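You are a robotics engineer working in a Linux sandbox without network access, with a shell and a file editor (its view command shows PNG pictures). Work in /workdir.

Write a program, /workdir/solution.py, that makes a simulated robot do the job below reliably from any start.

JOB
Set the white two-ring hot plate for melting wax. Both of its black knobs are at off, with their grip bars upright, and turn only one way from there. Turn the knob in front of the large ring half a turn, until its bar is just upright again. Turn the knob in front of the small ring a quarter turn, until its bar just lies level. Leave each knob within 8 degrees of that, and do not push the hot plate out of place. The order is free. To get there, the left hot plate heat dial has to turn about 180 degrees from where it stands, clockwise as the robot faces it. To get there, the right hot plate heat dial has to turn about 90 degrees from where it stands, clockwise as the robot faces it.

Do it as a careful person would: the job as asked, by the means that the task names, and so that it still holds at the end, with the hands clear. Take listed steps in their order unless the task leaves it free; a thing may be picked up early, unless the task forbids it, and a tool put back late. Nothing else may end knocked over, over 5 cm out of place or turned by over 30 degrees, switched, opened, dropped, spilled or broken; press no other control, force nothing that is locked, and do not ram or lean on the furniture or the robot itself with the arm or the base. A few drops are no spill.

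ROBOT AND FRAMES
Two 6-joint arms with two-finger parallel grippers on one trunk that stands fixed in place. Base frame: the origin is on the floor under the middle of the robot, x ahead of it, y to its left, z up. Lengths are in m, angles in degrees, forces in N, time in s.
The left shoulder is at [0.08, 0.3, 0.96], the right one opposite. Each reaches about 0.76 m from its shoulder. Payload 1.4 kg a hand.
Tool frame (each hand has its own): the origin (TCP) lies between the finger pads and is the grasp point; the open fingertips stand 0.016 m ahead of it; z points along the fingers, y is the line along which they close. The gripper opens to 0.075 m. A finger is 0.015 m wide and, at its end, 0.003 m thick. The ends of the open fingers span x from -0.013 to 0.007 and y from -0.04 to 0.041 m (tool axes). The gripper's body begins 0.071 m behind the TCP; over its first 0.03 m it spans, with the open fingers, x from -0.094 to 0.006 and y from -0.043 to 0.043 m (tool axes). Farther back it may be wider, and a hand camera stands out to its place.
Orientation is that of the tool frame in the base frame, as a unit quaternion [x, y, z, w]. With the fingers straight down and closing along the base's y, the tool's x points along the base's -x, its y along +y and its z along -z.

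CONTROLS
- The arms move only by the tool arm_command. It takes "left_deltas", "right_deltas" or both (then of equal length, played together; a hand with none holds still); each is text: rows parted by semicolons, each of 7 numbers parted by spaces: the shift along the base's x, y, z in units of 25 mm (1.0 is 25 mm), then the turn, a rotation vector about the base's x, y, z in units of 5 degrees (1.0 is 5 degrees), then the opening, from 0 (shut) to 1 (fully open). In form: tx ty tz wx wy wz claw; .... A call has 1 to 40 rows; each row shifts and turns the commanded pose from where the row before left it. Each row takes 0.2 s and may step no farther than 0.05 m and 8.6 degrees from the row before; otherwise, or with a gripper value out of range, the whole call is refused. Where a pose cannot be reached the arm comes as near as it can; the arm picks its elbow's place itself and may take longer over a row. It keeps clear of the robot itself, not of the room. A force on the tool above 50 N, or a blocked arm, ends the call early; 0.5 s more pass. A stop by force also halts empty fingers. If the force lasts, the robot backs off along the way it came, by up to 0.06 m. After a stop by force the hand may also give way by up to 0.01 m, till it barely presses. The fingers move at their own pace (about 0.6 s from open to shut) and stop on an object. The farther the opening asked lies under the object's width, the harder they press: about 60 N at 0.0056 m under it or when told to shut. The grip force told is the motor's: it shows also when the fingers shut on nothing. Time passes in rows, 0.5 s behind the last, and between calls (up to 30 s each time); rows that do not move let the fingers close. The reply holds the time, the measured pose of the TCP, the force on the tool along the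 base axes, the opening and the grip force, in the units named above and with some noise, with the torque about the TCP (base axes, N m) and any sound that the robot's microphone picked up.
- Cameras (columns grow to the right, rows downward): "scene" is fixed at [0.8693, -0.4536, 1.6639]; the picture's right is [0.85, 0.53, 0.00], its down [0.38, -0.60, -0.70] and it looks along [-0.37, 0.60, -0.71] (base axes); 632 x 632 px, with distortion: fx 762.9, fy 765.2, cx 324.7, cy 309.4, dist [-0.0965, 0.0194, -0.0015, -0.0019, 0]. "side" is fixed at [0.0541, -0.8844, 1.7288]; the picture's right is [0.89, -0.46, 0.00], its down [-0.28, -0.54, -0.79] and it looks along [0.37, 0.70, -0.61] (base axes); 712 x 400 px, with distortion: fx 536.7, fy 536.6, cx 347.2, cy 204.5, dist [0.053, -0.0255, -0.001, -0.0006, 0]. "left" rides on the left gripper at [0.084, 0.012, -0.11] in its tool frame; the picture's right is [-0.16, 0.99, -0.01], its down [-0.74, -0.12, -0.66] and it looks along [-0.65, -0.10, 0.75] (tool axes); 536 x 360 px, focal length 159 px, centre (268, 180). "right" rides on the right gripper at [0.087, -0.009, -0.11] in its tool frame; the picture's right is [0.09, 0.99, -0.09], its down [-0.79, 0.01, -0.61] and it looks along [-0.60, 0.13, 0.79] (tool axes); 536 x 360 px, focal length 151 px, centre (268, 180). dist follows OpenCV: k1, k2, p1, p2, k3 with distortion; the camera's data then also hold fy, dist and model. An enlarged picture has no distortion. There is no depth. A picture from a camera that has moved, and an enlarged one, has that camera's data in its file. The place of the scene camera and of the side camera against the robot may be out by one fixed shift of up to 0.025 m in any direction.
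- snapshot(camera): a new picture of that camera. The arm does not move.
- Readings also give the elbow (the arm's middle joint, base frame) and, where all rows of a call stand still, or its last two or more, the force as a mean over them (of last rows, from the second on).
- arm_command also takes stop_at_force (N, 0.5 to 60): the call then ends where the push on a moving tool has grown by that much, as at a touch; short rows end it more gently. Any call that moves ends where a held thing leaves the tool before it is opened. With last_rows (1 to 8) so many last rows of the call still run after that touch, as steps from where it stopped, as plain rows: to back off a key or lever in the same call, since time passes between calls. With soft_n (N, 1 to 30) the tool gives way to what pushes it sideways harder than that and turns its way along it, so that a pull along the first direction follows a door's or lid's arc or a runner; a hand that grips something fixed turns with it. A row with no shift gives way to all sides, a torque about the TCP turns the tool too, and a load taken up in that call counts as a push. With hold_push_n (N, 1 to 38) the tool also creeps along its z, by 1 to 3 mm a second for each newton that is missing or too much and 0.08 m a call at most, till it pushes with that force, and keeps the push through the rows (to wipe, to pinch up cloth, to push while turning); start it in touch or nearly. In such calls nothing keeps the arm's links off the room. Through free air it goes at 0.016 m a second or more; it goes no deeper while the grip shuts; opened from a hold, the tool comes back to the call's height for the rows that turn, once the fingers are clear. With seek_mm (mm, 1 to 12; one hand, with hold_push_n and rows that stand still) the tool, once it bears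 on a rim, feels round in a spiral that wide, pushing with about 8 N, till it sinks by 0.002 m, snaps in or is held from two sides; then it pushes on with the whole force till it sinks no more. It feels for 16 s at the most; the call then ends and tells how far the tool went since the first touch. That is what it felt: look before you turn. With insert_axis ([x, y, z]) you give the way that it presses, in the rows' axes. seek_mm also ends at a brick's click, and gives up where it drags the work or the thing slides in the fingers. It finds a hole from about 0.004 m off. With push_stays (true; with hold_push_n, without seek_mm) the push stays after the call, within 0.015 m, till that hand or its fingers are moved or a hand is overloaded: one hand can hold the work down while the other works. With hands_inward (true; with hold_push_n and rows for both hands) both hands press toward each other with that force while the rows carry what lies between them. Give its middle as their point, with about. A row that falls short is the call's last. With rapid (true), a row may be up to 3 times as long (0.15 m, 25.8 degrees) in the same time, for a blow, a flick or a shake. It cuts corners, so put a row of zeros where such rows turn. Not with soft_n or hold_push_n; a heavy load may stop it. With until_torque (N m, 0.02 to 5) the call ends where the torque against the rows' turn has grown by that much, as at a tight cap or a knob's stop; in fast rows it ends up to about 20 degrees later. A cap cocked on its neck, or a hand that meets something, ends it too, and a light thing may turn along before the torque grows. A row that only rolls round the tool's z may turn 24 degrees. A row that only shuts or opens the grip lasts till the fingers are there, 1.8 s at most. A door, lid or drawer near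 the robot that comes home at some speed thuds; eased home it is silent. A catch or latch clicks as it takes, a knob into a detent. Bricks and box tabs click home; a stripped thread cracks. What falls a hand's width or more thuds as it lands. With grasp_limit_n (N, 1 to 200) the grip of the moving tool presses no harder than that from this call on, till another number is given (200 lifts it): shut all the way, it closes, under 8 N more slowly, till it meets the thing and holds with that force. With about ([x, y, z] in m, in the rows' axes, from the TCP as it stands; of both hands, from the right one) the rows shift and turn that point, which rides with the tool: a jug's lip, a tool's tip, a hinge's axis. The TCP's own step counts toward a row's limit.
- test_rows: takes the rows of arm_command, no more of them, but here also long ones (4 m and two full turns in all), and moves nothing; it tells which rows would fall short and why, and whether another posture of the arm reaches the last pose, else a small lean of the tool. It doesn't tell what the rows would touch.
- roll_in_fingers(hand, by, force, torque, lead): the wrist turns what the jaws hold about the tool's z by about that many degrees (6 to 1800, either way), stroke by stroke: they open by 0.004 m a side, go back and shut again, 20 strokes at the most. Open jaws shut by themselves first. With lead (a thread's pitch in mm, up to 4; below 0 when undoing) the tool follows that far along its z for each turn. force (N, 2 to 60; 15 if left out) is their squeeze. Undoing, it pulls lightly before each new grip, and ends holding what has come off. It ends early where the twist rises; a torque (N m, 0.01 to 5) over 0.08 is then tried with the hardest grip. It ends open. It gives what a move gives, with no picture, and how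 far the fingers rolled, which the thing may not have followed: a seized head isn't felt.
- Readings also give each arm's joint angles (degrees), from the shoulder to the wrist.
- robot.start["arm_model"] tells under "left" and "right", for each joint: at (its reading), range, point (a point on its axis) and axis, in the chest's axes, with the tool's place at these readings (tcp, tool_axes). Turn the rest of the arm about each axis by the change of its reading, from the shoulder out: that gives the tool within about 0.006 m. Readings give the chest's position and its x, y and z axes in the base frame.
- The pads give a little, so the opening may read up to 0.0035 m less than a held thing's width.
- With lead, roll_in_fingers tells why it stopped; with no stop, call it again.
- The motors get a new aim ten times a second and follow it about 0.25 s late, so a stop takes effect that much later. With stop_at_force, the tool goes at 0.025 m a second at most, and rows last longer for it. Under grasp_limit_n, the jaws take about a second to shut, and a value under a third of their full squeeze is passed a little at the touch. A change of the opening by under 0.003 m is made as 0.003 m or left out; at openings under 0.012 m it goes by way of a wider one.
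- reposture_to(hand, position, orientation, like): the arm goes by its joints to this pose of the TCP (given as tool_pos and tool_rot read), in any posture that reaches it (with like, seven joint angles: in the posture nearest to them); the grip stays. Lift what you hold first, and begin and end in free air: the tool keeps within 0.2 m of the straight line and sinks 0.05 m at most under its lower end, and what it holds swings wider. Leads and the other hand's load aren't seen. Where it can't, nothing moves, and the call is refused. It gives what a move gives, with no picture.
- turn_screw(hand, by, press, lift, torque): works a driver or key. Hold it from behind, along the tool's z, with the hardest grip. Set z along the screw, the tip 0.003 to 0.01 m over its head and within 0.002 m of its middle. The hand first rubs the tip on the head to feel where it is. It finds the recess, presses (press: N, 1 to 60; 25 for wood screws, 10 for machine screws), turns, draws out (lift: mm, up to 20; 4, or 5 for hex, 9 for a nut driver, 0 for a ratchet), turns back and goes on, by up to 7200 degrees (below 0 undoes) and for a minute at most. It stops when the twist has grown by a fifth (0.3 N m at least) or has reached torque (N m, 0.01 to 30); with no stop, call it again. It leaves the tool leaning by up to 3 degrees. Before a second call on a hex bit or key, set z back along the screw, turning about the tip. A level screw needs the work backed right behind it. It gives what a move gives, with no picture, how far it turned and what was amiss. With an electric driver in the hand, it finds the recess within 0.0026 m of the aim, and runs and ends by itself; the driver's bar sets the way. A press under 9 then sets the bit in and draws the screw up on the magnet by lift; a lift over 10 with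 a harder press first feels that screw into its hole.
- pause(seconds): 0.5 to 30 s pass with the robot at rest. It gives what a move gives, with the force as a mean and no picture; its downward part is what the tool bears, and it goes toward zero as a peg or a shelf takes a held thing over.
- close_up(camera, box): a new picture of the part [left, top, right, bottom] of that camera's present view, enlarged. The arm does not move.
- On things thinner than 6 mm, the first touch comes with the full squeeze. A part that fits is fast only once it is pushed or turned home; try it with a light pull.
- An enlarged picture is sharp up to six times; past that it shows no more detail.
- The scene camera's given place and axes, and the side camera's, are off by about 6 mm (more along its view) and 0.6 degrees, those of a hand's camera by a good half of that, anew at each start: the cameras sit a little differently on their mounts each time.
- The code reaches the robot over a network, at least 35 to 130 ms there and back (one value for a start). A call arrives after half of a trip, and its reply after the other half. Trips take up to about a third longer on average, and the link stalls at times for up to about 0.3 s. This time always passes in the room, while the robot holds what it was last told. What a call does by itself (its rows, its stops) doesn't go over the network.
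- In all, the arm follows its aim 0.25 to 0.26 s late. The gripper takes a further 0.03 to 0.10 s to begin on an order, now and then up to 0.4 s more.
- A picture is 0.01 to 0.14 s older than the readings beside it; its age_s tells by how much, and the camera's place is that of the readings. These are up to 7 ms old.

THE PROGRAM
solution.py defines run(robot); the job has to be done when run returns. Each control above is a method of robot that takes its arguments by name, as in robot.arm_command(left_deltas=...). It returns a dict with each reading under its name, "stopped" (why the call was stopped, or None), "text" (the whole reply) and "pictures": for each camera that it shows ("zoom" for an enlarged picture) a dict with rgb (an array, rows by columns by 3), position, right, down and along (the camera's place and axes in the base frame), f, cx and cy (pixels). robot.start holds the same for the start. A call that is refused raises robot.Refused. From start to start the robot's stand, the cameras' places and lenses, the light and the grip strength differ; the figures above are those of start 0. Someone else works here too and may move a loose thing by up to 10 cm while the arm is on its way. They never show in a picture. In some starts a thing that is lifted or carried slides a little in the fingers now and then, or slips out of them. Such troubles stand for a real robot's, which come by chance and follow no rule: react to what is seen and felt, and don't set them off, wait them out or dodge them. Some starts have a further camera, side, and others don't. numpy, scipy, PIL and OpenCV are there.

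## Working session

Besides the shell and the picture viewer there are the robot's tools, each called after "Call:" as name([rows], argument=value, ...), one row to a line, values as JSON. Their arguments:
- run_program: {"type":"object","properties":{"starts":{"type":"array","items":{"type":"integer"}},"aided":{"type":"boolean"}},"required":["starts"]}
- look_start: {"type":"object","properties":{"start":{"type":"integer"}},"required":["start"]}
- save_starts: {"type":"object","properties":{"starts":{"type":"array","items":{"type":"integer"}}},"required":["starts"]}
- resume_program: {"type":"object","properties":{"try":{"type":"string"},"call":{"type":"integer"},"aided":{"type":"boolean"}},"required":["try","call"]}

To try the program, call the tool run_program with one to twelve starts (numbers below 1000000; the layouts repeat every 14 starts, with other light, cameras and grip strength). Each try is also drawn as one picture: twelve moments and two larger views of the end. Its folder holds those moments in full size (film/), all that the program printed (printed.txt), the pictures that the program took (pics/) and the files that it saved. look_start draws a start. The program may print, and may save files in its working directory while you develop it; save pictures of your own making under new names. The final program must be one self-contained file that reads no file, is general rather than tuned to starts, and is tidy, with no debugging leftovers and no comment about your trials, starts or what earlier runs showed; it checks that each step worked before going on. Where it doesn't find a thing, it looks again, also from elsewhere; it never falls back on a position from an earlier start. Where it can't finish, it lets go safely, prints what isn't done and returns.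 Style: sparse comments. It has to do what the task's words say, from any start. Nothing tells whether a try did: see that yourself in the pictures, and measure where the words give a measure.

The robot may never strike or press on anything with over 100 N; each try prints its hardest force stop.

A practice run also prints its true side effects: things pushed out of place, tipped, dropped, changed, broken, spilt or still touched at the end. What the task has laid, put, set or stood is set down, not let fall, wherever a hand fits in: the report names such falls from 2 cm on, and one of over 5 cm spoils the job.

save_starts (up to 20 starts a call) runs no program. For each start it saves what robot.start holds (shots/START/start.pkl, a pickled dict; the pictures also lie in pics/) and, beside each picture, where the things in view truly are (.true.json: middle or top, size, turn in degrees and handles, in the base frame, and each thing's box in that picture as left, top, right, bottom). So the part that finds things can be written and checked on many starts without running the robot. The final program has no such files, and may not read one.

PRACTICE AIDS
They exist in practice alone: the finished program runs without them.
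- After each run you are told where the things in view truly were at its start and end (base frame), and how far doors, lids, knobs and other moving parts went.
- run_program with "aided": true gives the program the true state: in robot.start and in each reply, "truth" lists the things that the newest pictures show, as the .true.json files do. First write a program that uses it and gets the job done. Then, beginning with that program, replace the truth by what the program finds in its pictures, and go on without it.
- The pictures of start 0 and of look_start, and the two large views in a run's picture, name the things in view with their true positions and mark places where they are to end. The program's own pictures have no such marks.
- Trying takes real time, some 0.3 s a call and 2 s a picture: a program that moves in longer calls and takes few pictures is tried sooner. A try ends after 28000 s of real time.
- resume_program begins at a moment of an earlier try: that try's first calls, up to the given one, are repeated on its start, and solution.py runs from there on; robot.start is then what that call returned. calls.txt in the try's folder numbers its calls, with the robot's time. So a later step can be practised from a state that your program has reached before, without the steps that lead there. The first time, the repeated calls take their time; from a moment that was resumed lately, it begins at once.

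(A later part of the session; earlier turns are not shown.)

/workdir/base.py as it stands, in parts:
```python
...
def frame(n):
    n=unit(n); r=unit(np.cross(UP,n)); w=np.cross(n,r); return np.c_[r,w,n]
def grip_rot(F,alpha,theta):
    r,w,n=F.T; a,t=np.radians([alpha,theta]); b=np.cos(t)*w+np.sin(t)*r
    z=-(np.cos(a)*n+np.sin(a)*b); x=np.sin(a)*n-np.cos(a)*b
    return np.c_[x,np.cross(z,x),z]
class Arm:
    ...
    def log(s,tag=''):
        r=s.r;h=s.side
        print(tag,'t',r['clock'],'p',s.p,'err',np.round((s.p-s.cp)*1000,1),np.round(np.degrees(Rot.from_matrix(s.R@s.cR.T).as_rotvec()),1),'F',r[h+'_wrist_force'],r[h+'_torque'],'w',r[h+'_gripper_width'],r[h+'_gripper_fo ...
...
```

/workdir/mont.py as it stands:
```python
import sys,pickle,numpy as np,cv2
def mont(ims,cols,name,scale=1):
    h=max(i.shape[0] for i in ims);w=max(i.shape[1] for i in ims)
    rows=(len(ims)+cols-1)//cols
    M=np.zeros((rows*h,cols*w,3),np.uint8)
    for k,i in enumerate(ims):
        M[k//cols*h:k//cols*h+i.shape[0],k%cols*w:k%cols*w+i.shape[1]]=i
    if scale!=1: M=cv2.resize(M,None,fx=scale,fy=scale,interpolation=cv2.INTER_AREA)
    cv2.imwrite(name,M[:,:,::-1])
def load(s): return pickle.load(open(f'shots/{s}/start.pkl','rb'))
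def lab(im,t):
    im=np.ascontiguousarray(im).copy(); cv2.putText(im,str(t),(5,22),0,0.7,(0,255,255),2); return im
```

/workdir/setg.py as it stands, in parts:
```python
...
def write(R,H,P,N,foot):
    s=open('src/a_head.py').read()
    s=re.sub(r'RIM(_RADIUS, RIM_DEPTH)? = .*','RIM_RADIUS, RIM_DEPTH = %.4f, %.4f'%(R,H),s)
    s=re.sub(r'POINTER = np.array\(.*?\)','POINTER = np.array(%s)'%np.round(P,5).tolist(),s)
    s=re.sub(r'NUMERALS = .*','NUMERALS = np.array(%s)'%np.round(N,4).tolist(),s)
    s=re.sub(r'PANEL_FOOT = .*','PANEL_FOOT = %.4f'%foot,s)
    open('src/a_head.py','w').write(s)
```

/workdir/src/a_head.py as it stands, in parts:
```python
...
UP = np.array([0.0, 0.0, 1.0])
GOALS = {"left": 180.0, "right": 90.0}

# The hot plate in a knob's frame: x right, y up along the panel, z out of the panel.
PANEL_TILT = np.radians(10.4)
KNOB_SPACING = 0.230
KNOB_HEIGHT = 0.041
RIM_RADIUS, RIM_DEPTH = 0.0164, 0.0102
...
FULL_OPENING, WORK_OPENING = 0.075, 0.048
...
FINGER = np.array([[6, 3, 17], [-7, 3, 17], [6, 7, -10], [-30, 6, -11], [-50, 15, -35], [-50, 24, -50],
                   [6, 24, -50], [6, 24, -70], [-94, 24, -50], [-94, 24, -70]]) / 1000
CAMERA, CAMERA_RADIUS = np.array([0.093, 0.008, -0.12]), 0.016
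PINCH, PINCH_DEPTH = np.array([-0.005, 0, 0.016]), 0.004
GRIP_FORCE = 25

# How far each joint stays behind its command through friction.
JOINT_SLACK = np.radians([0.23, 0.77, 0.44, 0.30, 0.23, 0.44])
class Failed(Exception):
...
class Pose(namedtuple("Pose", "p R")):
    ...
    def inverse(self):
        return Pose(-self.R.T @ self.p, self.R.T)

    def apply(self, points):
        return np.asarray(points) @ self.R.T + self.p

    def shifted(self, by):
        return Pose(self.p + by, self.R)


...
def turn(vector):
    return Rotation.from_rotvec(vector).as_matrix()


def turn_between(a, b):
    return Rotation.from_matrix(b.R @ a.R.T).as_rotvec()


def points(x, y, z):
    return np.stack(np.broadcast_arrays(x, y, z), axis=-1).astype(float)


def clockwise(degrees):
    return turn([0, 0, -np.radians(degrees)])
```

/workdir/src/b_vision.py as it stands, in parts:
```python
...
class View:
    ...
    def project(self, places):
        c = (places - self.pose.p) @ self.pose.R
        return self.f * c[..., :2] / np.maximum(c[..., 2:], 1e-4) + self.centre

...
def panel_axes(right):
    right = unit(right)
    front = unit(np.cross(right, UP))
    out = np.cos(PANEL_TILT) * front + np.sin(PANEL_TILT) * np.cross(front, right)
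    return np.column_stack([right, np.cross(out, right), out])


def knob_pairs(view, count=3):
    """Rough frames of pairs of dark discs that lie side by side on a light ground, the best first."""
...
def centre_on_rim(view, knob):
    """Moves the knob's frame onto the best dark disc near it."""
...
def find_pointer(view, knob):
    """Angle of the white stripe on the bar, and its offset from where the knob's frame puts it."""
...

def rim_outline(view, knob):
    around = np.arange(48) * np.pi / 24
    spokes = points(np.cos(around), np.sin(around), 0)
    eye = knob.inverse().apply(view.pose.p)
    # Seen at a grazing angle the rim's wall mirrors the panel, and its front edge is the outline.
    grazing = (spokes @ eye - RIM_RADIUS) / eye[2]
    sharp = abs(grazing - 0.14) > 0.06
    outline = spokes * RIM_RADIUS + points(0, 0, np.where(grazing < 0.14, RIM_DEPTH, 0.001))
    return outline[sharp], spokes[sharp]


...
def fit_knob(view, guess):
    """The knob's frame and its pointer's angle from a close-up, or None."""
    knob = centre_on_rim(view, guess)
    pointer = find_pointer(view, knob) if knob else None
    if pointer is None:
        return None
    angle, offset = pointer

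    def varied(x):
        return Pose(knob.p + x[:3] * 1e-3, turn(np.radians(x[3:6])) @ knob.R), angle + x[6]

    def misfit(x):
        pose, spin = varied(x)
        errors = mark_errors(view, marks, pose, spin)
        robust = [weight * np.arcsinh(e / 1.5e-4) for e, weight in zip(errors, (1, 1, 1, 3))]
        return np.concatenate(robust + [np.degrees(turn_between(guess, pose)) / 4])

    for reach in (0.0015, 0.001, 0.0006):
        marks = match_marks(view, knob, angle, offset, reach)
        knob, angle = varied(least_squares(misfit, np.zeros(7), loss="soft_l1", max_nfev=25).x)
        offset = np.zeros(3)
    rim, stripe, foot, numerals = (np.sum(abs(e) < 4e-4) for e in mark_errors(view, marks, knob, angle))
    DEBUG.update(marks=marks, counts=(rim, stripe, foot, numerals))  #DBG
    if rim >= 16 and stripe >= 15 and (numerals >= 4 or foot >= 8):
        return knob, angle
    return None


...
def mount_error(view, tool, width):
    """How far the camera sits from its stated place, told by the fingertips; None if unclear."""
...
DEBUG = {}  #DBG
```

```bash
cd /workdir && cat > src/c_arm.py <<'E'


# ---------------------------------------------------------------- moving

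class Links:
    """The arm's geometry. Joints: yaw, shoulder, elbow, wrist pitch, wrist yaw, roll."""

    def __init__(self, start, side):
        model = start["arm_model"][side]
        joints, axis = np.array(model["point"]) + start["chest position"], np.array(model["axis"][6])
        wrist = joints[6] + axis * ((joints[5] - joints[6]) @ axis)
        self.root = np.append(joints[0, :2], joints[1, 2])
        self.neck = np.linalg.norm((joints[1] - joints[0])[:2])
        self.lengths = np.linalg.norm(np.diff([joints[1], joints[3], joints[4], wrist], axis=0), axis=1)
        self.wrist = np.array(model["tool_axes"]) @ (wrist - model["tcp"] - start["chest position"])

    def pose(self, q):
        pitches = np.cumsum(q[1:4])
        out = self.neck + self.lengths @ np.sin(pitches)
        R = turn(q[0] * UP) @ Rotation.from_euler("YXZ", [pitches[2], q[4], q[5]]).as_matrix()
        wrist = self.root + [out * np.cos(q[0]), out * np.sin(q[0]), self.lengths @ np.cos(pitches)]
        return Pose(wrist - R @ self.wrist, R)

    def solve(self, tool):
        """Joint angles for this pose, and how much reach is left there."""
        upper, fore, last = self.lengths
        wrist = tool.apply(self.wrist) - self.root
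        yaw = np.arctan2(wrist[1], wrist[0])
        pitch, swing, roll = Rotation.from_matrix(turn(-yaw * UP) @ tool.R).as_euler("YXZ")
        pitch %= 2 * np.pi
        out = np.hypot(*wrist[:2]) - self.neck - last * np.sin(pitch)
        high = wrist[2] - last * np.cos(pitch)
        elbow = np.arccos(np.clip((out ** 2 + high ** 2 - upper ** 2 - fore ** 2) / (2 * upper * fore), -1, 1))
        shoulder = np.arctan2(out, high) - np.arctan2(fore * np.sin(elbow), upper + fore * np.cos(elbow))
        q = np.array([yaw, shoulder, elbow, pitch - shoulder - elbow, swing, roll])
        return q, upper + fore - np.hypot(out, high)


class Arm:
    def __init__(self, robot, side):
        self.robot, self.side = robot, side
        self.links = Links(robot.start, side)
        self.opening = FULL_OPENING
        self.mount_errors = []
        self.read(robot.start)
        self.start_afresh()

    def read(self, reply):
        self.pose = Pose(np.array(reply[f"{self.side}_tool_pos"]),
                         Rotation.from_quat(reply[f"{self.side}_tool_rot"]).as_matrix())
        self.width = reply[f"{self.side}_gripper_width"]
        self.reply = reply  #DBG

    def start_afresh(self):
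        self.aim = self.goal = self.pose
        self.lead = np.zeros(6)
        self.bias = np.zeros(3)

    def row_to(self, goal):
        """One row that aims past the goal by as much as the moving joints lag."""
        q = self.links.solve(goal)[0]
        moved = q - self.links.solve(self.goal)[0]
        self.lead = np.clip(self.lead + 3 * moved, -JOINT_SLACK, JOINT_SLACK)
        aim = (goal @ self.links.pose(q).inverse() @ self.links.pose(q + self.lead)).shifted(self.bias)
        row = [*(aim.p - self.aim.p) / 0.025, *np.degrees(turn_between(self.aim, aim)) / 5,
               self.opening / FULL_OPENING]
        self.aim, self.goal = aim, goal
        return " ".join(f"{x:.5f}" for x in row)

    def follow(self, goals, **options):
        rows = [self.row_to(goal) for goal in goals]
        for first in range(0, len(rows), 40):
            reply = self.robot.arm_command(**{f"{self.side}_deltas": ";".join(rows[first:first + 40])}, **options)
            self.read(reply)
            if reply["stopped"] or "out of reach" in reply["text"]:
                print(reply["text"])  #DBG
                self.start_afresh()
                raise Failed(f"the {self.side} arm fell short ({reply['stopped'] or 'out of reach'})")

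    def move(self, *stations, step=0.02, **options):
        goals = [self.goal]
        for station in stations:
            last = goals[-1]
            shift, spin = station.p - last.p, turn_between(last, station)
            count = int(max(np.linalg.norm(shift) / step, np.linalg.norm(spin) / np.radians(5))) + 1
            goals += [Pose(last.p + k * shift, turn(k * spin) @ last.R) for k in np.arange(1, count + 1) / count]
        self.follow(goals[1:] + goals[-1:], **options)
        log(self, "move")  #DBG

    def settle(self, tolerance=0.0015):
        for _ in range(3):
            error = self.goal.p - self.pose.p
            if np.linalg.norm(error) < tolerance:
                break
            self.bias = np.clip(self.bias + np.clip(0.8 * error, -0.004, 0.004), -0.012, 0.012)
            self.follow([self.goal] * 2)
            log(self, " settle")  #DBG

    def set_opening(self, opening):
        self.opening = opening
        self.follow([self.goal] * 4, grasp_limit_n=GRIP_FORCE)
        log(self, "fingers")  #DBG

    def snapshot(self):
        return self.robot.snapshot(camera=self.side)["pictures"][self.side]

    def close_up(self, place, radius):
        wide = self.robot.start["pictures"][self.side]
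        view = View(wide)
        view.pose = self.pose @ Arm(self.robot, self.side).pose.inverse() @ view.pose
        size = np.array(wide["rgb"].shape[1::-1])
        half = size * np.clip(radius * view.f / np.linalg.norm(place - view.pose.p) / size[1], 1 / 12, 0.49)
        middle = np.clip(view.project(place), half, size - half)
        box = [int(x) for x in (*(middle - half), *(middle + half))]
        return self.robot.close_up(camera=self.side, box=box)["pictures"]["zoom"]

    def view(self, picture):
        """The picture from the camera's corrected place."""
        return View(picture, self.pose.R @ np.median(self.mount_errors or [np.zeros(3)], axis=0))
E
cat > src/d_plan.py <<'E'


# ---------------------------------------------------------------- planning

Plan = namedtuple("Plan", "merit tilt first last")


def grip_pose(tilt, roll, back=0.0):
    """The tool in the knob's frame, leaning off its axis toward the side that lies roll degrees from up."""
    R = clockwise(roll) @ turn([-np.radians(tilt), 0, 0]) @ np.array([[0, -1, 0], [-1, 0, 0], [0, 0, -1.0]])
    return Pose(np.array([0, 0, PINCH_DEPTH + back]) - R @ PINCH, R)


def clearance(tool, side):
    """Least room between the hand, given in the knob's frame, and the counter with what stands on it."""
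    def outside(a, b):
        return np.where((a > 0) & (b > 0), np.hypot(a, b), np.maximum(a, b))

    around = np.arange(8) * np.pi / 4
    body = points(-0.044 + 0.029 * np.cos(around), 0.029 * np.sin(around), np.array([[-0.1], [-0.14], [-0.19]]))
    finger = FINGER + [0, WORK_OPENING / 2, 0]
    camera = CAMERA * [1, 1 if side == "left" else -1, 1]
    hull = np.vstack([finger, finger * [1, -1, 1], *body, camera])
    radii = np.append(np.zeros(len(hull) - 1), CAMERA_RADIUS)
    right, high, front = (tool.apply(hull) @ turn([PANEL_TILT, 0, 0]) + [0, KNOB_HEIGHT, 0]).T
    counter = high - radii
    flat_things = outside(0.075 - front, high - 0.023) - radii
    housing = outside(tool.apply(hull)[:, 2], high - 0.075)[np.linalg.norm(hull, axis=1) > 0.05]
    pan = outside(np.hypot(front + 0.141, right) - 0.105, high - 0.2)
    return min(room.min() for room in (counter, flat_things, housing, pan))


def plan_strokes(arm, knob):
    """The lean and the range of roll with the best blend of long strokes and room to spare."""
    rolls = np.arange(-60, 81, 5)
    plans = []
    for tilt in range(18, 37):
        grips = [grip_pose(tilt, roll) for roll in rolls]
        room = [min(clearance(grip, arm.side), arm.links.solve(knob.frame @ grip)[1] + 0.003) for grip in grips]
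        for i in np.flatnonzero(rolls >= knob.least_roll):
            for j in range(i + 4, min(i + 14, len(rolls))):
                least = min(room[i:j + 1])
                if least > 0.005:
                    plans.append(Plan(min(least, 0.014) ** 2 * (j - i), tilt, rolls[i], rolls[j]))
    return max(plans, default=Plan(0, None, None, None))
E
cat > t7.py <<'E'
import json,time,types
exec(''.join(open('src/'+f).read() for f in ('a_head.py','b_vision.py','c_arm.py','d_plan.py')))
from mont import load
import base
np.set_printoptions(precision=3,suppress=True,linewidth=160)
print(grip_pose(30,20).R-base.grip_rot(np.eye(3),30,20), grip_pose(30,0).p)
for s in range(14):
    rb=types.SimpleNamespace(start=load(s)); A={h:Arm(rb,h) for h in('left','right')}
    T=json.load(open(f'shots/{s}/pics/000_scene.true.json'))['things']; o=[]
    for k,side in((0,'left'),(1,'left'),(1,'right')):
        t=T[k]; kn=types.SimpleNamespace(frame=Pose(np.array(t['pivot']),base.frame(t['axis'])),least_roll=[-25,-60][k])
        t0=time.time();p=plan_strokes(A[side],kn)
        if p.merit:
            G=[grip_pose(p.tilt,r) for r in range(p.first,p.last+1,5)]
            Q=np.degrees([A[side].links.solve(kn.frame@g)[0] for g in G])
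            o.append('%4d a%d %3d..%3d c%2d r%3d q%s'%(p.merit*1e6,p.tilt,p.first,p.last,1000*min(clearance(g,side) for g in G),1000*min(A[side].links.solve(kn.frame@g)[1] for g in G),abs(Q-[0,0,0,13.75,0,0]).max(0)[3:].round().astype(int)))
        else: o.append('-'*30)
    print(s,' | '.join(o),'%.2f'%(time.time()-t0))
E
python t7.py
```

```text
[[ 0.  0.  0.]
 [ 0. -0.  0.]
 [-0.  0.  0.]] [0.    0.004 0.02 ]
0 ------------------------------ | ------------------------------ | ------------------------------ 0.10
1 2548 a36 -25.. 40 c18 r 29 q[39 26 31] | 2548 a31 -45.. 20 c15 r 11 q[42 28 47] | ------------------------------ 0.11
2 2548 a36 -25.. 40 c18 r 53 q[32 34 22] | 1764 a30 -45..  0 c14 r 11 q[41 23 53] |  303 a28  30.. 50 c 8 r  6 q[30  9 58] 0.10
3 2548 a36 -25.. 40 c18 r 54 q[33 31 25] | 2090 a30 -45.. 10 c14 r 10 q[43 27 51] |  214 a31  35.. 55 c 7 r  4 q[33  7 64] 0.10
4 2548 a36 -25.. 40 c18 r 14 q[43 31 25] |  784 a31 -45..-25 c15 r 12 q[32  6 50] | 1176 a30  15.. 45 c14 r 12 q[37 19 57] 0.11
5 2548 a36 -25.. 40 c18 r 32 q[36 33 23] | 1176 a30 -45..-15 c14 r 13 q[34 13 52] |  932 a30  20.. 45 c14 r 10 q[34 15 55] 0.11
6 2548 a36 -25.. 40 c18 r 30 q[37 26 31] | 2548 a30 -40.. 25 c14 r 11 q[39 32 43] | ------------------------------ 0.10
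7 2548 a36 -25.. 40 c18 r 74 q[27 32 24] | 2548 a30 -40.. 25 c14 r 11 q[44 37 48] |  980 a32  20.. 45 c16 r 11 q[36 15 57] 0.11
8 2548 a36 -25.. 40 c18 r 32 q[38 32 25] | 1372 a30 -45..-10 c14 r 11 q[38 15 51] |  784 a31  25.. 45 c15 r 11 q[34 13 56] 0.10
9 2548 a34 -20.. 45 c14 r 15 q[39 35 29] |  476 a31 -50..-30 c11 r  7 q[31  7 55] |  190 a27  30.. 50 c 6 r  5 q[29 11 59] 0.10
10 2548 a31 -20.. 45 c15 r 13 q[37 30 34] |  361 a29 -50..-30 c 9 r  7 q[31  8 54] |  361 a29  30.. 50 c 9 r  6 q[32 12 60] 0.11
11 2548 a36 -25.. 40 c18 r 46 q[34 31 26] | 1960 a30 -45..  5 c14 r 11 q[41 23 50] |  904 a30  20.. 45 c14 r 10 q[36 18 57] 0.11
12 2548 a35 -25.. 40 c18 r 14 q[41 32 25] |  569 a32 -50..-30 c11 r  9 q[32  8 55] |  296 a28  30.. 50 c 8 r  5 q[30 10 59] 0.11
13 2548 a36 -25.. 40 c18 r 12 q[43 31 25] |  784 a30 -45..-25 c14 r 13 q[29  6 50] |  784 a30  25.. 45 c14 r 13 q[30 13 56] 0.10
```

```bash
cd /workdir && sed -i 's/outside(0.075 - front, high - 0.023)/outside(0.105 - front, high - 0.023)/' src/d_plan.py && cat > t7.py <<'E'
import json,time,types,glob
exec(''.join(open('src/'+f).read() for f in ('a_head.py','b_vision.py','c_arm.py','d_plan.py')))
from mont import load
import base
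np.set_printoptions(precision=3,suppress=True,linewidth=160)
def true_clear(tool,side,TT):
    f=FINGER+[0,WORK_OPENING/2,0]; H=np.vstack([f,f*[1,-1,1],CAMERA*[1,1 if side=='left' else -1,1]]); P=tool.apply(H); rad=np.r_[np.zeros(len(H)-1),0.016]; o=[]
    for n in('trivet','kettle base'):
        t=TT[n]; a=np.hypot(*(P[:,:2]-t['centre'][:2]).T)-0.09; b=P[:,2]-t['foot_top_z'][1]
        o.append((np.where((a>0)&(b>0),np.hypot(a,b),np.maximum(a,b))-rad).min())
    return min(o)
for s in range(14):
    rb=types.SimpleNamespace(start=load(s)); A={h:Arm(rb,h) for h in('left','right')}
    T=json.load(open(f'shots/{s}/pics/000_scene.true.json'))['things']; o=[]
    TT={t['name']:t for f in glob.glob(f'shots/{s}/pics/*.true.json') for t in json.load(open(f))['things']}
    for k,side in((0,'left'),(1,'left'),(1,'right')):
        t=T[k]; kn=types.SimpleNamespace(frame=Pose(np.array(t['pivot']),base.frame(t['axis'])),least_roll=[-25,-60][k])
        t0=time.time();p=plan_strokes(A[side],kn)
        if p.merit:
            G=[grip_pose(p.tilt,r) for r in range(p.first,p.last+1,5)]
            o.append('%4d a%d %3d..%3d c%2d r%3d true%3d'%(p.merit*1e6,p.tilt,p.first,p.last,1000*min(clearance(g,side) for g in G),1000*min(A[side].links.solve(kn.frame@g)[1] for g in G),1000*min(true_clear(kn.frame@g,side,TT) for g in G)))
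        else: o.append('-'*34)
    print('%2d'%s,' | '.join(o))
E
python t7.py
```

```text
 0  584 a21  50.. 75 c10 r 10 true 12 | ---------------------------------- |  761 a28  50.. 75 c12 r 10 true 63
 1 2548 a36 -25.. 40 c18 r 29 true 30 | 2548 a31 -45.. 20 c16 r 11 true 21 | ----------------------------------
 2 2548 a36 -25.. 40 c18 r 53 true 30 | 2352 a30 -60..  0 c14 r 11 true 19 | 1296 a31  40.. 75 c13 r 15 true  5
 3 2548 a36 -25.. 40 c18 r 54 true 30 | 2548 a31 -60..  5 c14 r 11 true 56 | 1296 a31  40.. 75 c13 r 13 true 64
 4 2548 a36 -25.. 40 c18 r 14 true 31 | 1372 a31 -60..-25 c14 r 12 true 22 | 2156 a30  15.. 75 c13 r 12 true 20
 5 2548 a36 -25.. 40 c18 r 32 true 30 | 1764 a30 -60..-15 c14 r 13 true 19 | 1976 a30  20.. 75 c13 r 10 true 19
 6 2548 a36 -25.. 40 c18 r 30 true 30 | 2548 a31 -50.. 15 c14 r 12 true 52 | ----------------------------------
 7 2548 a36 -25.. 40 c18 r 74 true 31 | 2548 a31 -50.. 15 c14 r 15 true 36 | 2036 a31  20.. 75 c13 r 14 true 37
 8 2548 a36 -25.. 40 c18 r 32 true 31 | 1960 a30 -60..-10 c14 r 11 true 20 | 1851 a31  25.. 75 c13 r 11 true 18
 9 2548 a34 -20.. 45 c14 r 15 true 25 | 1176 a30 -60..-30 c14 r 11 true 42 | 1296 a31  40.. 75 c13 r 11 true 46
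10 2548 a31   5.. 70 c14 r 13 true 20 |  980 a30 -60..-35 c14 r 11 true 20 | 1481 a31  35.. 75 c13 r 10 true 23
11 2548 a36 -25.. 40 c18 r 46 true 30 | 2548 a30 -60..  5 c14 r 11 true 19 | 1976 a30  20.. 75 c13 r 10 true 19
12 2548 a35 -25.. 40 c18 r 14 true 28 | 1176 a31 -60..-30 c14 r 12 true 23 | 1296 a31  40.. 75 c13 r 14 true  2
13 2548 a36 -25.. 40 c18 r 12 true 30 | 1372 a30 -60..-25 c14 r 13 true 19 | 1851 a31  25.. 75 c13 r 10 true 22
```

```bash
cd /workdir && cat > src/e_task.py <<'E'


# ---------------------------------------------------------------- the job

class Knob:
    def __init__(self, name):
        self.name, self.goal = name, GOALS[name]
        self.least_roll = -25 if name == "left" else -60  # a wall stands left of the hot plate
        self.frame = self.angle = self.roll = None
        self.drift = np.zeros(3)

    def place(self, frame, roll=None):
        """The arm misreads its pose, so the knob seems to drift as the hand rolls round it."""
        if roll is None or self.roll is None or np.linalg.norm(frame.p - self.frame.p) > 0.015:
            self.drift = np.zeros(3)
        elif abs(roll - self.roll) >= 19:
            self.drift = (frame.p - self.frame.p) / (roll - self.roll)
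        self.frame, self.roll = frame, roll

    def seen_from(self, roll):
        return self.frame if self.roll is None else self.frame.shifted(self.drift * (roll - self.roll))

    def hand(self, tilt, roll, back=0.0):
        return self.seen_from(roll) @ grip_pose(tilt, roll, back)


def lookout(x, y, z):
    return Pose(np.array([x, y, z]), panel_axes(np.array([0, -1.0, 0])) @ grip_pose(30, 0).R)


def find_knobs(arm, knobs, wanted, y):
    """Finds both knobs from above the counter, trying several places to look from."""
    if arm.goal.p[2] < 1.0:
        arm.move(arm.goal.shifted((1.01 - arm.goal.p[2]) * UP))
    for place in ((0.42, y, 1.09), (0.48, y - 0.06, 1.08), (0.45, y + 0.07, 1.07), (0.38, y - 0.1, 1.12)):
        arm.move(lookout(*place))
        for pair in knob_pairs(arm.view(arm.snapshot())):
            fits = []
            for knob, guess in zip(knobs, pair):
                view = arm.view(arm.close_up(guess.p, 0.045))
                fits.append(fit_knob(view, guess) if knob is wanted else spot_knob(view, guess))
                print("look", knob.name, guess.p, fits[-1] and (fits[-1][0].p, fits[-1][1]), DEBUG.get("counts"))  #DBG
                if fits[-1] is None:
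                    break
            else:
                frame = fits[knobs.index(wanted)][0]
                for i, knob in enumerate(knobs):
                    knob.place(frame.shifted((i - knobs.index(wanted)) * KNOB_SPACING * frame.R[:, 0]))
                return
    raise Failed("the knobs were not found")


def measure(arm, knob, roll=None):
    """Reads the knob's place and angle in a close-up; tells how far off it was expected."""
    guess = knob.frame if roll is None else knob.seen_from(roll)
    for radius in (0.04, 0.06):
        picture = arm.close_up(guess.apply([0, 0, RIM_DEPTH]), radius)
        if roll is not None and len(arm.mount_errors) < 5:
            error = mount_error(View(picture), arm.pose, arm.width)
            print("  mount", error is not None, DEBUG["shift"] * 1000, DEBUG["matched"])  #DBG
            if error is not None:
                arm.mount_errors.append(error)
        fit = fit_knob(arm.view(picture), guess)
        record(arm, knob, picture, guess, fit, roll)  #DBG
        if fit:
            knob.place(fit[0], roll)
            knob.angle = fit[1]
            return np.linalg.norm(knob.frame.p - guess.p)
    raise Failed(f"the {knob.name} knob was lost from sight")


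def hover(arm, knob, tilt, roll):
    for _ in range(4):
        start = roll if knob.roll is None else knob.roll
        arm.move(*(knob.hand(tilt, r, HOVER) for r in np.linspace(start, roll, int(abs(roll - start) / 4) + 1)),
                 step=0.01)
        arm.settle(0.003)
        if measure(arm, knob, roll) < 0.004:
            return
    raise Failed(f"the {knob.name} knob's place does not hold still")


def stroke(arm, knob, tilt, start, end):
    arm.move(knob.hand(tilt, start, 0.006), step=0.005)
    arm.settle(0.002)
    arm.move(knob.hand(tilt, start), step=0.002)
    arm.settle()
    try:  #DBG
        saved = dict(vars(knob)); measure(arm, knob, start)  #DBG
    except Failed:  #DBG
        pass  #DBG
    vars(knob).update(saved)  #DBG
    arm.set_opening(0)
    if abs(arm.width - 2 * RIM_RADIUS + 0.001) < 0.004:
        rolls = np.linspace(start, end, int(abs(end - start) / 2.5) + 2)
        arm.move(*(knob.hand(tilt, roll) for roll in rolls[1:]))
    else:
        end = start
    arm.set_opening(WORK_OPENING)
    arm.move(knob.hand(tilt, end, HOVER), step=0.006)
    measure(arm, knob, end)


def set_knob(arm, knob):
    def planned():
        plan = plan_strokes(arm, knob)
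        print("plan", arm.side, plan)  #DBG
        if not plan.merit:
            raise Failed(f"the {knob.name} knob is out of the {arm.side} arm's reach")
        return plan[1:]

    arm.opening = WORK_OPENING
    for back, lift in ((0.085, 0.035), (0.05, 0.005)):
        tilt, first, last = planned()
        arm.move(knob.hand(tilt, (first + last) / 2, back).shifted(lift * UP))
        measure(arm, knob)
    for roll in (np.clip(0, first, last), 0, 20):
        if not arm.mount_errors:
            hover(arm, knob, tilt if first <= roll <= last else 30, roll)
    if not arm.mount_errors:
        raise Failed("the fingertips were not seen")
    tilt, first, last = planned()
    hover(arm, knob, tilt, last)
    misses = 0
    for _ in range(30):
        remaining = knob.goal - knob.angle
        if abs(remaining) <= TOLERANCE or misses == 3:
            break
        size = min(abs(remaining), last - first)
        low = np.clip(-size / 2, first, last - size)
        start, end = (low, low + size) if remaining > 0 else (low + size, low)
        hover(arm, knob, tilt, start)
        before = knob.angle  #DBG
        stroke(arm, knob, tilt, start, end)
        print("STROKE %s asked %.1f got %.1f -> %.1f" % (knob.name, end - start, knob.angle - before, knob.angle))  #DBG
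        misses = misses + 1 if abs(remaining) - abs(knob.goal - knob.angle) < 0.2 * size else 0
    if abs(knob.goal - knob.angle) > 2 * TOLERANCE:
        raise Failed(f"the {knob.name} knob stands at {knob.angle:.0f} degrees")


def withdraw(arm):
    """Lets go and backs away from the hot plate."""
    if arm.opening < WORK_OPENING:
        arm.start_afresh()
        arm.set_opening(WORK_OPENING)
    if arm.goal.p[0] > 0.5:
        back = arm.goal.shifted(np.array([-0.04, 0, 0.015]))
        arm.move(back, back.shifted(np.array([-0.04, 0, 0.06])), step=0.01)


def run(robot):
    arms = [Arm(robot, side) for side in ("left", "right")]
    knobs = [Knob(name) for name in GOALS]
    arm = arms[0]
    for knob in knobs:
        try:
            if knob.frame is not None and plan_strokes(arms[1], knob).merit > 2 * plan_strokes(arm, knob).merit:
                arm.move(lookout(0.4, 0.28, 1.09))
                arm = arms[1]
            find_knobs(arm, knobs, knob, 0.22 if knob.frame is None else knob.frame.p[1] + 0.05)
            set_knob(arm, knob)
        except Failed as failure:
            print(failure)
        withdraw(arm)
    dump()  #DBG
E
cat > src/z_debug.py <<'E'


import pickle
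np.set_printoptions(precision=4, suppress=True, linewidth=200, legacy="1.25")
RECORDS = []


def log(arm, tag):
    r, h = arm.reply, arm.side
    sound = [l for l in r["text"].splitlines() if "sound" in l.lower() or "click" in l.lower()]
    print(f"  {tag} t{r['clock']} p", arm.pose.p, "err", np.round((arm.pose.p - arm.goal.p) * 1e3, 1),
          np.round(np.degrees(turn_between(arm.goal, arm.pose)), 1), "bias", np.round(arm.bias * 1e3, 1), "F", r[h + "_wrist_force"], r[h + "_torque"],
          "w", arm.width, r[h + "_gripper_force"], *sound)


def record(arm, knob, picture, guess, fit, roll):
    RECORDS.append(dict(side=arm.side, name=knob.name, tool=tuple(arm.pose), w=arm.width, picture=picture, guess=tuple(guess),
                        fit=fit and (tuple(fit[0]), fit[1]), roll=roll, mount=np.median(arm.mount_errors or [np.zeros(3)], axis=0)))
    if fit:
        print("  SEEN", len(RECORDS) - 1, knob.name, "roll", roll, "angle %.1f" % fit[1], "moved", np.round((fit[0].p - guess.p) @ guess.R * 1e3, 1),
              np.round(np.degrees(turn_between(guess, fit[0])) @ guess.R, 1), "pinch", np.round(fit[0].inverse().apply(arm.pose.apply(PINCH)) * 1e3, 1), DEBUG["counts"])
    else:
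        print("  NOFIT", len(RECORDS) - 1, DEBUG.get("counts"))
    DEBUG.pop("counts", None)


def dump():
    pickle.dump(RECORDS, open("data.pkl", "wb"))
E
python - <<'E'
s=open('/workdir/src/a_head.py').read()
s=s.replace('''"right": 90.0}
''','''"right": 90.0}
TOLERANCE = 2.5
''').replace("GRIP_FORCE = 25\n","GRIP_FORCE = 25\nHOVER = 0.025\n")
open('/workdir/src/a_head.py','w').write(s)
s=open('/workdir/src/b_vision.py').read()
s=s.replace('''def rim_outline(''','''def spot_knob(view, guess):
    knob = centre_on_rim(view, guess)
    pointer = knob and find_pointer(view, knob)
    return pointer and (knob, *pointer)


def rim_outline(''').replace('''    knob = centre_on_rim(view, guess)
    pointer = find_pointer(view, knob) if knob else None
    if pointer is None:
        return None
    angle, offset = pointer
''','''    spotted = spot_knob(view, guess)
    if spotted is None:
        return None
    knob, angle, offset = spotted
''')
open('/workdir/src/b_vision.py','w').write(s)
E
cat > build.sh <<'E'
#!/bin/bash
cd /workdir
if [ "$1" = final ]; then cat src/[a-e]_*.py | grep -v '#DBG' | python -c "import sys,re; print(re.sub(r'\n{4,}','\n\n\n',sys.stdin.read()).rstrip())" > solution.py
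else cat src/[a-e]_*.py src/z_debug.py > solution.py; fi
python -c "import ast;ast.parse(open('solution.py').read())" && wc -l solution.py
E
chmod +x build.sh; ./build.sh
```

```text
685 solution.py
```

Call:
run_program(starts=[5], aided=true)

```text
start 5: the program ran to its end; ended at 158 s after 98 calls; force stops 0; side effects: none; picture: runs/009_start5/film.png
truly, at the start (base frame, m): left hot plate heat dial middle [0.658, 0.24, 0.949], turned to 210.0 degrees (shut 210.0, open 0.0); right hot plate heat dial middle [0.65, 0.01, 0.949], turned to 210.0 degrees (shut 210.0, open 0.0); kettle switch middle [0.343, -0.605, 0.928], turned to -0.0 degrees (shut 0.0, open 14.0); kettle base cord middle [0.469, 0.382, 0.937]; kettle base plug middle [0.476, 0.435, 1.056], turned -2.0 degrees; kettle base middle [0.467, 0.195, 0.917], turned -92.0 degrees; kettle lid middle [0.442, -0.556, 1.105], turned to -0.0 degrees (shut 0.0, open 82.0); kettle middle [0.44, -0.584, 1.004], turned -92.0 degrees; trivet middle [0.427, -0.04, 0.915], turned -131.0 degrees; cockle shell middle [0.599, -0.538, 0.917], turned -76.0 degrees; scallop shell middle [0.609, -0.477, 0.916], turned -88.0 degrees; top craft drawer unit drawer middle [0.558, 0.144, 0.772], slid to 0.0 (shut 0.0, open 0.475); whelk shell middle [0.598, -0.584, 0.919], turned 62.0 degrees; kitchen scale tare button middle [0.605, -0.278, 0.925], slid to -0.0 (shut 0.0, open 0.002); scallop shell middle [0.612, -0.636, 0.916], turned -136.0 degrees
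truly, at the end (base frame, m): left hot plate heat dial middle [0.658, 0.24, 0.949], turned to 30.3 degrees (shut 210.0, open 0.0); right hot plate heat dial middle [0.65, 0.01, 0.949], turned to 121.6 degrees (shut 210.0, open 0.0); trivet middle [0.427, -0.04, 0.915], turned -131.0 degrees; kettle switch middle [0.343, -0.605, 0.928], turned to -0.0 degrees (shut 0.0, open 14.0); kettle base middle [0.467, 0.195, 0.917], turned -92.0 degrees; kettle lid middle [0.442, -0.556, 1.105], turned to -0.0 degrees (shut 0.0, open 82.0); kettle middle [0.44, -0.584, 1.004], turned -92.0 degrees; wax pouring pitcher middle [0.795, -0.016, 1.054], turned -92.0 degrees; hot plate middle [0.795, 0.12, 0.948], turned -92.0 degrees; top craft drawer unit drawer middle [0.558, 0.144, 0.772], slid to 0.0 (shut 0.0, open 0.475); kitchen scale middle [0.693, -0.226, 0.915], turned -92.0 degrees; kitchen scale tare button middle [0.605, -0.278, 0.925], slid to -0.0 (shut 0.0, open 0.002); melting pan middle [0.887, 0.232, 1.047], turned -2.0 degrees; kettle base cord middle [0.469, 0.382, 0.937]; cockle shell middle [0.599, -0.538, 0.917], turned -76.0 degrees; scallop shell middle [0.609, -0.477, 0.916], turned -88.0 degrees
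truly, parts that move: left hot plate heat dial turns from 210 (shut) to 0 (open) degrees: 210 at the start, 30.3 to 210 on the way, 30.3 at the end; right hot plate heat dial turns from 210 (shut) to 0 (open) degrees: 210 at the start, 121.6 to 210 on the way, 121.6 at the end; kettle switch turns from 0 (shut) to 14 (open) degrees: -0 at the start, -0 to -0 on the way, -0 at the end; kettle lid turns from 0 (shut) to 82 (open) degrees: -0 at the start, -0 to -0 on the way, -0 at the end; top craft drawer unit drawer slides from 0 (shut) to 475 (open) mm: 0 at the start, 0 to 0 on the way, 0 at the end; kitchen scale tare button slides from 0 (shut) to 2 (open) mm: -0 at the start, -0 to -0 on the way, -0 at the end; second craft drawer unit drawer slides from 0 (shut) to 475 (open) mm: 0 at the start, 0 to 0 on the way, 0 at the end; desk fan speed dial turns from 0 (shut) to 120 (open) degrees: 0 at the start, 0 to 0 on the way, 0 at the end
3 -0.2] [-2.  -0.5  0. ] pinch [-0.6 -2.5 28.9] (40, 23, 29, 6)
STROKE right asked 45.0 got 44.5 -> 83.6
  move t137.6 p [0.6213 0.0144 0.9574] err [-0.2  1.5 -5.2] [0.1 1.  0.4] bias [0.  0.1 1.9] F [7.1, -4.1, 0.9] [0.07, 0.05, 0.01] w 0.0483 0.0
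   settle t138.6 p [0.6212 0.0143 0.9576] err [-0.3  1.4 -5. ] [-0.   1.1  0.3] bias [ 0.2 -1.1  5.9] F [0.7, -0.6, -2.9] [0.03, -0.07, -0.01] w 0.0483 0.0
   settle t139.6 p [0.6227 0.0127 0.9652] err [ 1.2 -0.2  2.6] [-0.1  0.6  0.4] bias [ 0.4 -2.3  9.9] F [-0.6, 0.6, -3.3] [0.03, -0.07, 0.01] w 0.0483 0.0
  SEEN 22 right roll -21.370966802733136 angle 82.5 moved [-2.1 -0.2 -1.2] [1.6 0.3 0.1] pinch [ 2.   3.6 29.5] (40, 23, 27, 8)
  move t141.7 p [0.6435 0.0124 0.9679] err [ 2.3 -1.3  9.9] [-0.1 -0.  -0.1] bias [ 0.4 -2.3  9.9] F [-7.2, 4.1, -1.5] [-0.03, -0.03, 0.05] w 0.0483 0.0
   settle t142.7 p [0.6419 0.0132 0.9582] err [ 0.7 -0.5  0.2] [ 0.2  0.5 -0.2] bias [-1.4 -1.2  5.9] F [2.8, -1.6, 0.5] [0.02, 0.02, 0.04] w 0.0483 0.0
  move t144.4 p [0.6465 0.0128 0.9627] err [-0.6 -0.6  5.6] [-0.   0.1  0. ] bias [-1.4 -1.2  5.9] F [-7.6, 3.6, -2.2] [-0.02, -0.02, 0.06] w 0.0483 0.0
   settle t145.4 p [0.6471 0.0135 0.9628] err [-0.   0.1  5.7] [-0.   0.   0.1] bias [-0.9 -0.7  1.9] F [-2.6, -0.8, 0.5] [0.0, 0.06, 0.09] w 0.0483 0.0
   settle t146.4 p [0.6463 0.0139 0.9573] err [-0.8  0.5  0.2] [0.1 0.4 0. ] bias [-0.8 -0.8 -2.1] F [1.2, -2.2, 1.6] [0.06, 0.06, 0.05] w 0.0483 0.1
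  SEEN 23 right roll -21.370966802733136 angle 82.4 moved [-1.2 -0.6  0.4] [-0.7 -0.1 -0.1] pinch [0.7 0.6 4.6] (40, 23, 26, 6)
  fingers t148.9 p [0.6462 0.0141 0.9561] err [-0.9  0.7 -1. ] [ 0.1  0.5 -0.1] bias [-0.8 -0.8 -2.1] F [-7.6, 3.6, -0.3] [-0.04, -0.01, 0.11] w 0.0337 22.6
  move t150.3 p [0.645  0.0112 0.9564] err [-2.1 -1.3 -0.9] [-0.7  0.4  0.2] bias [-0.8 -0.8 -2.1] F [-3.4, 1.9, -1.9] [-0.01, 0.2, 0.05] w 0.0333 22.9
  fingers t152.3 p [0.6452 0.0115 0.9569] err [-1.9 -1.  -0.4] [-0.9  0.5  0.2] bias [-0.8 -0.8 -2.1] F [1.5, -1.3, 0.3] [0.01, 0.01, 0.02] w 0.0483 0.0
  move t154.2 p [0.6206 0.0137 0.9551] err [-1.8 -0.  -6.1] [-0.1  0.5 -0.2] bias [-0.8 -0.8 -2.1] F [6.7, -3.3, 1.5] [0.04, 0.05, -0.07] w 0.0483 0.0
  SEEN 24 right roll -15.0 angle 89.8 moved [ 1.9 -0.2  1.4] [-2.8  0.  -0.1] pinch [-1.8 -7.6 28.1] (39, 23, 29, 5)
STROKE right asked 6.4 got 7.3 -> 89.8
  move t157.9 p [0.5426 0.0127 1.0332] err [ 0.2 -1.  -3. ] [-0.2  0.3 -0.2] bias [-0.8 -0.8 -2.1] F [1.4, 0.7, -0.4] [-0.01, -0.02, -0.04] w 0.0483 0.0
```

```bash
cd /workdir && grep -E "SEEN|STROKE|mount|plan|look|NOFIT" runs/009_start5/printed.txt | cut -c1-170; echo; grep -B3 -A4 -m2 "fingers.* 2[0-9]\.[0-9]" runs/009_start5/printed.txt | cut -c1-200
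```

```text
look left [0.6724 0.2389 0.9493] (array([0.6795, 0.2385, 0.9477]), -1.529139281654915) (26, 23, 31, 6)
look right [0.6724 0.009  0.9434] (array([0.689 , 0.0013, 0.9412]), 92.0) (26, 23, 31, 6)
plan left Plan(merit=0.0025480000000000004, tilt=36, first=-25, last=40)
  SEEN 0 left roll None angle -0.4 moved [-3.8  1.2  2.9] [-0.9  0.1  0.1] pinch [ 2.9 29.  90.7] (31, 23, 26, 8)
plan left Plan(merit=0.0025480000000000004, tilt=36, first=-25, last=40)
  SEEN 1 left roll None angle 0.3 moved [-0.8  0.3  1.2] [-1.7 -0.1  0.1] pinch [-0.   0.5 53.1] (41, 23, 24, 8)
  mount True [ 1.4154 -2.7164 -0.0781] [0.96 1.  ]
  SEEN 2 left roll 0 angle 0.0 moved [ 2.4 -1.1  1.1] [0.7 0.1 0.1] pinch [-3.2 -0.5 27.5] (40, 23, 30, 6)
plan left Plan(merit=0.0025480000000000004, tilt=36, first=-25, last=40)
  mount True [ 1.4656 -2.5857 -0.1612] [0.96 1.  ]
  SEEN 3 left roll 40 angle 0.2 moved [ 3.  -0.6  0.5] [-1.1 -0.4 -0.2] pinch [-2.3 -2.9 28.5] (39, 23, 24, 6)
  mount True [ 1.5199 -2.4194 -0.061 ] [1. 1.]
  SEEN 4 left roll -25.0 angle 0.6 moved [1.9 0.6 1.2] [1.5 0.3 0.2] pinch [-3.  -1.2 29.2] (40, 23, 26, 6)
  mount True [ 1.2985 -2.3116 -0.2152] [1. 1.]
  SEEN 5 left roll -25.0 angle 0.3 moved [ 2.5 -0.6  0.1] [ 0.8 -0.3 -0.1] pinch [-1.8  0.1  5. ] (39, 23, 26, 6)
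  mount True [ 1.5329 -2.3126 -0.0734] [1. 1.]
  SEEN 6 left roll 40.0 angle 69.1 moved [ 0.  1. -0.] [-1.  -0.1 -0.2] pinch [-0.4 -1.2 26.7] (43, 23, 23, 8)
STROKE left asked 65.0 got 68.5 -> 69.1
  SEEN 7 left roll -25.0 angle 69.8 moved [-0.  -0.3  0.1] [1.3 0.2 0.2] pinch [-0.7 -0.1 28.5] (41, 23, 26, 6)
  SEEN 8 left roll -25.0 angle 68.9 moved [ 1.9 -0.7 -0.2] [ 0.2 -0.1 -0.1] pinch [-1.2 -0.8  4.9] (40, 23, 26, 6)
  SEEN 9 left roll 40.0 angle 139.8 moved [-0.2 -0.2  0.1] [-1.7 -0.5 -0.2] pinch [-0.3 -1.  27.2] (39, 23, 23, 7)
STROKE left asked 65.0 got 70.0 -> 139.8
  SEEN 10 left roll -20.112867398609126 angle 140.0 moved [-0.6  0.  -0.5] [1.5 0.5 0.2] pinch [-1.2  0.7 27.4] (39, 23, 29, 6)
  SEEN 11 left roll -20.112867398609126 angle 138.8 moved [ 1.6 -0.6  0.5] [ 0.4 -0.5 -0.1] pinch [-1.4  0.2  4.9] (40, 23, 29, 6)
  SEEN 12 left roll 20.112867398609126 angle 179.8 moved [ 0.9  0.2 -0.4] [-1.4 -0.3 -0.2] pinch [-2.1 -2.5 28.9] (38, 23, 23, 8)
STROKE left asked 40.2 got 39.8 -> 179.8
look left [0.6759 0.2363 0.949 ] (array([0.6288, 0.213 , 0.9666]), 179.0) None
look right [0.6759 0.0063 0.9429] (array([0.6702, 0.0047, 0.9463]), 0.5028010138957504) (24, 23, 31, 6)
plan left Plan(merit=0.0019600000000000004, tilt=30, first=-60, last=-10)
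  SEEN 13 right roll None angle -0.3 moved [-6.4  3.   3. ] [-1.8 -0.1  0.2] pinch [ 3.8 26.5 90.2] (29, 23, 22, 8)
plan left Plan(merit=0.0017640000000000002, tilt=31, first=-60, last=-15)
  SEEN 14 right roll None angle -0.7 moved [-0.2 -0.4  1.1] [-0.8  0.4  0. ] pinch [-2.   4.2 53.2] (42, 23, 19, 8)
plan left Plan(merit=0.0017640000000000002, tilt=30, first=-60, last=-15)
  SEEN 15 right roll -15 angle -0.5 moved [2.7 0.1 1.7] [-0.8 -0.2 -0.2] pinch [-3.8  0.2 27.1] (40, 23, 30, 6)
  SEEN 16 right roll -60.0 angle -0.2 moved [-3.6  0.6 -0.6] [ 1.4 -0.4  0.1] pinch [ 1.9 -0.1 28.7] (38, 23, 11, 7)
  SEEN 17 right roll -60.0 angle -0.5 moved [-0.4 -0.9  0. ] [ 0.   0.5 -0.1] pinch [-0.2  1.   5. ] (38, 23, 18, 6)
  SEEN 18 right roll -15.0 angle 39.8 moved [0.2 1.  0.1] [-1.7  0.1  0. ] pinch [-1.2 -2.5 28.7] (41, 23, 29, 6)
STROKE right asked 45.0 got 40.0 -> 39.8
  SEEN 19 right roll -60.0 angle 39.2 moved [ 0.2 -0.1 -0. ] [ 1.9  0.3 -0. ] pinch [-1.8  1.  28.5] (39, 23, 12, 7)
  SEEN 20 right roll -60.0 angle 38.9 moved [-0.8 -0.6 -0.1] [-0.3 -0.  -0.1] pinch [0.8 1.5 5.2] (38, 23, 19, 6)
  SEEN 21 right roll -15.0 angle 83.6 moved [ 0.   0.3 -0.2] [-2.  -0.5  0. ] pinch [-0.6 -2.5 28.9] (40, 23, 29, 6)
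STROKE right asked 45.0 got 44.5 -> 83.6
  SEEN 22 right roll -21.370966802733136 angle 82.5 moved [-2.1 -0.2 -1.2] [1.6 0.3 0.1] pinch [ 2.   3.6 29.5] (40, 23, 27, 8)
  SEEN 23 right roll -21.370966802733136 angle 82.4 moved [-1.2 -0.6  0.4] [-0.7 -0.1 -0.1] pinch [0.7 0.6 4.6] (40, 23, 26, 6)
  SEEN 24 right roll -15.0 angle 89.8 moved [ 1.9 -0.2  1.4] [-2.8  0.  -0.1] pinch [-1.8 -7.6 28.1] (39, 23, 29, 5)
STROKE right asked 6.4 got 7.3 -> 89.8

   settle t24.3 p [0.6538 0.2436 0.9575] err [-1.1 -0.5 -0.1] [-0.2  1.1 -0.2] bias [ 2.5 -0.8  3.8] F [-2.5, 0.5, 1.0] [0.02, -0.01, 0.01] w 0.0479 0.1
  mount True [ 1.2985 -2.3116 -0.2152] [1. 1.]
  SEEN 5 left roll -25.0 angle 0.3 moved [ 2.5 -0.6  0.1] [ 0.8 -0.3 -0.1] pinch [-1.8  0.1  5. ] (39, 23, 26, 6)
  fingers t27.0 p [0.654  0.2422 0.9574] err [-0.9 -1.9 -0.2] [-0.4  1.2  0. ] bias [ 2.5 -0.8  3.8] F [-1.7, -0.3, 1.2] [0.05, 0.1, 0.07] w 0.0333 21.9
  move t33.3 p [0.6535 0.2358 0.9563] err [-0.9  0.4  1.1] [0.6 1.3 0. ] bias [ 2.5 -0.8  3.8] F [0.4, 0.3, 2.0] [-0.03, 0.01, -0.07] w 0.0333 21.9
  fingers t34.9 p [0.6536 0.236  0.9549] err [-0.8  0.6 -0.3] [0.7 1.5 0. ] bias [ 2.5 -0.8  3.8] F [-5.2, 2.2, 0.2] [0.0, 0.08, 0.0] w 0.0483 0.0 heard: click
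  move t36.7 p [0.6321 0.2369 0.9589] err [2.4 0.3 0. ] [0.2 0.3 0. ] bias [ 2.5 -0.8  3.8] F [8.7, -3.7, 1.2] [0.05, 0.08, -0.03] w 0.0483 0.0
  mount True [ 1.5329 -2.3126 -0.0734] [1. 1.]
--
  move t46.2 p [0.6532 0.2432 0.9553] err [-1.5 -1.  -1.9] [-0.   1.1  0.1] bias [ 0.7 -1.5  0.9] F [-7.4, -0.4, -1.1] [0.04, -0.02, -0.03] w 0.0483 0.1
   settle t47.2 p [0.6539 0.2435 0.9562] err [-0.8 -0.7 -1. ] [-0.2  1.4  0.1] bias [ 1.9 -0.7  2.5] F [-7.5, -0.9, -1.9] [0.0, -0.04, -0.03] w 0.0483 0.0
  SEEN 8 left roll -25.0 angle 68.9 moved [ 1.9 -0.7 -0.2] [ 0.2 -0.1 -0.1] pinch [-1.2 -0.8  4.9] (40, 23, 26, 6)
  fingers t49.8 p [0.6538 0.2424 0.9564] err [-0.9 -1.8 -0.8] [-0.4  1.4  0.1] bias [ 1.9 -0.7  2.5] F [-0.5, -0.2, 1.0] [0.06, 0.03, 0.09] w 0.0333 21.1
  move t56.1 p [0.6536 0.2367 0.9553] err [-0.9  1.4 -0.9] [ 1.   1.3 -0.4] bias [ 1.9 -0.7  2.5] F [1.1, -0.7, 2.1] [0.03, -0.02, -0.1] w 0.0333 20.9
  fingers t57.5 p [0.6534 0.2377 0.9542] err [-1.1  2.4 -2. ] [ 1.1  1.2 -0.1] bias [ 1.9 -0.7  2.5] F [-3.1, 1.1, 0.7] [0.05, 0.06, -0.02] w 0.0483 0.0 heard: click
  move t59.4 p [0.6314 0.2371 0.9591] err [ 1.6  0.6 -0.6] [-0.2  0.1  0.2] bias [ 1.9 -0.7  2.5] F [1.9, -0.7, -0.4] [0.01, 0.03, -0.05] w 0.0483 0.1
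  SEEN 9 left roll 40.0 angle 139.8 moved [-0.2 -0.2  0.1] [-1.7 -0.5 -0.2] pinch [-0.3 -1.  27.2] (39, 23, 23, 7)
```

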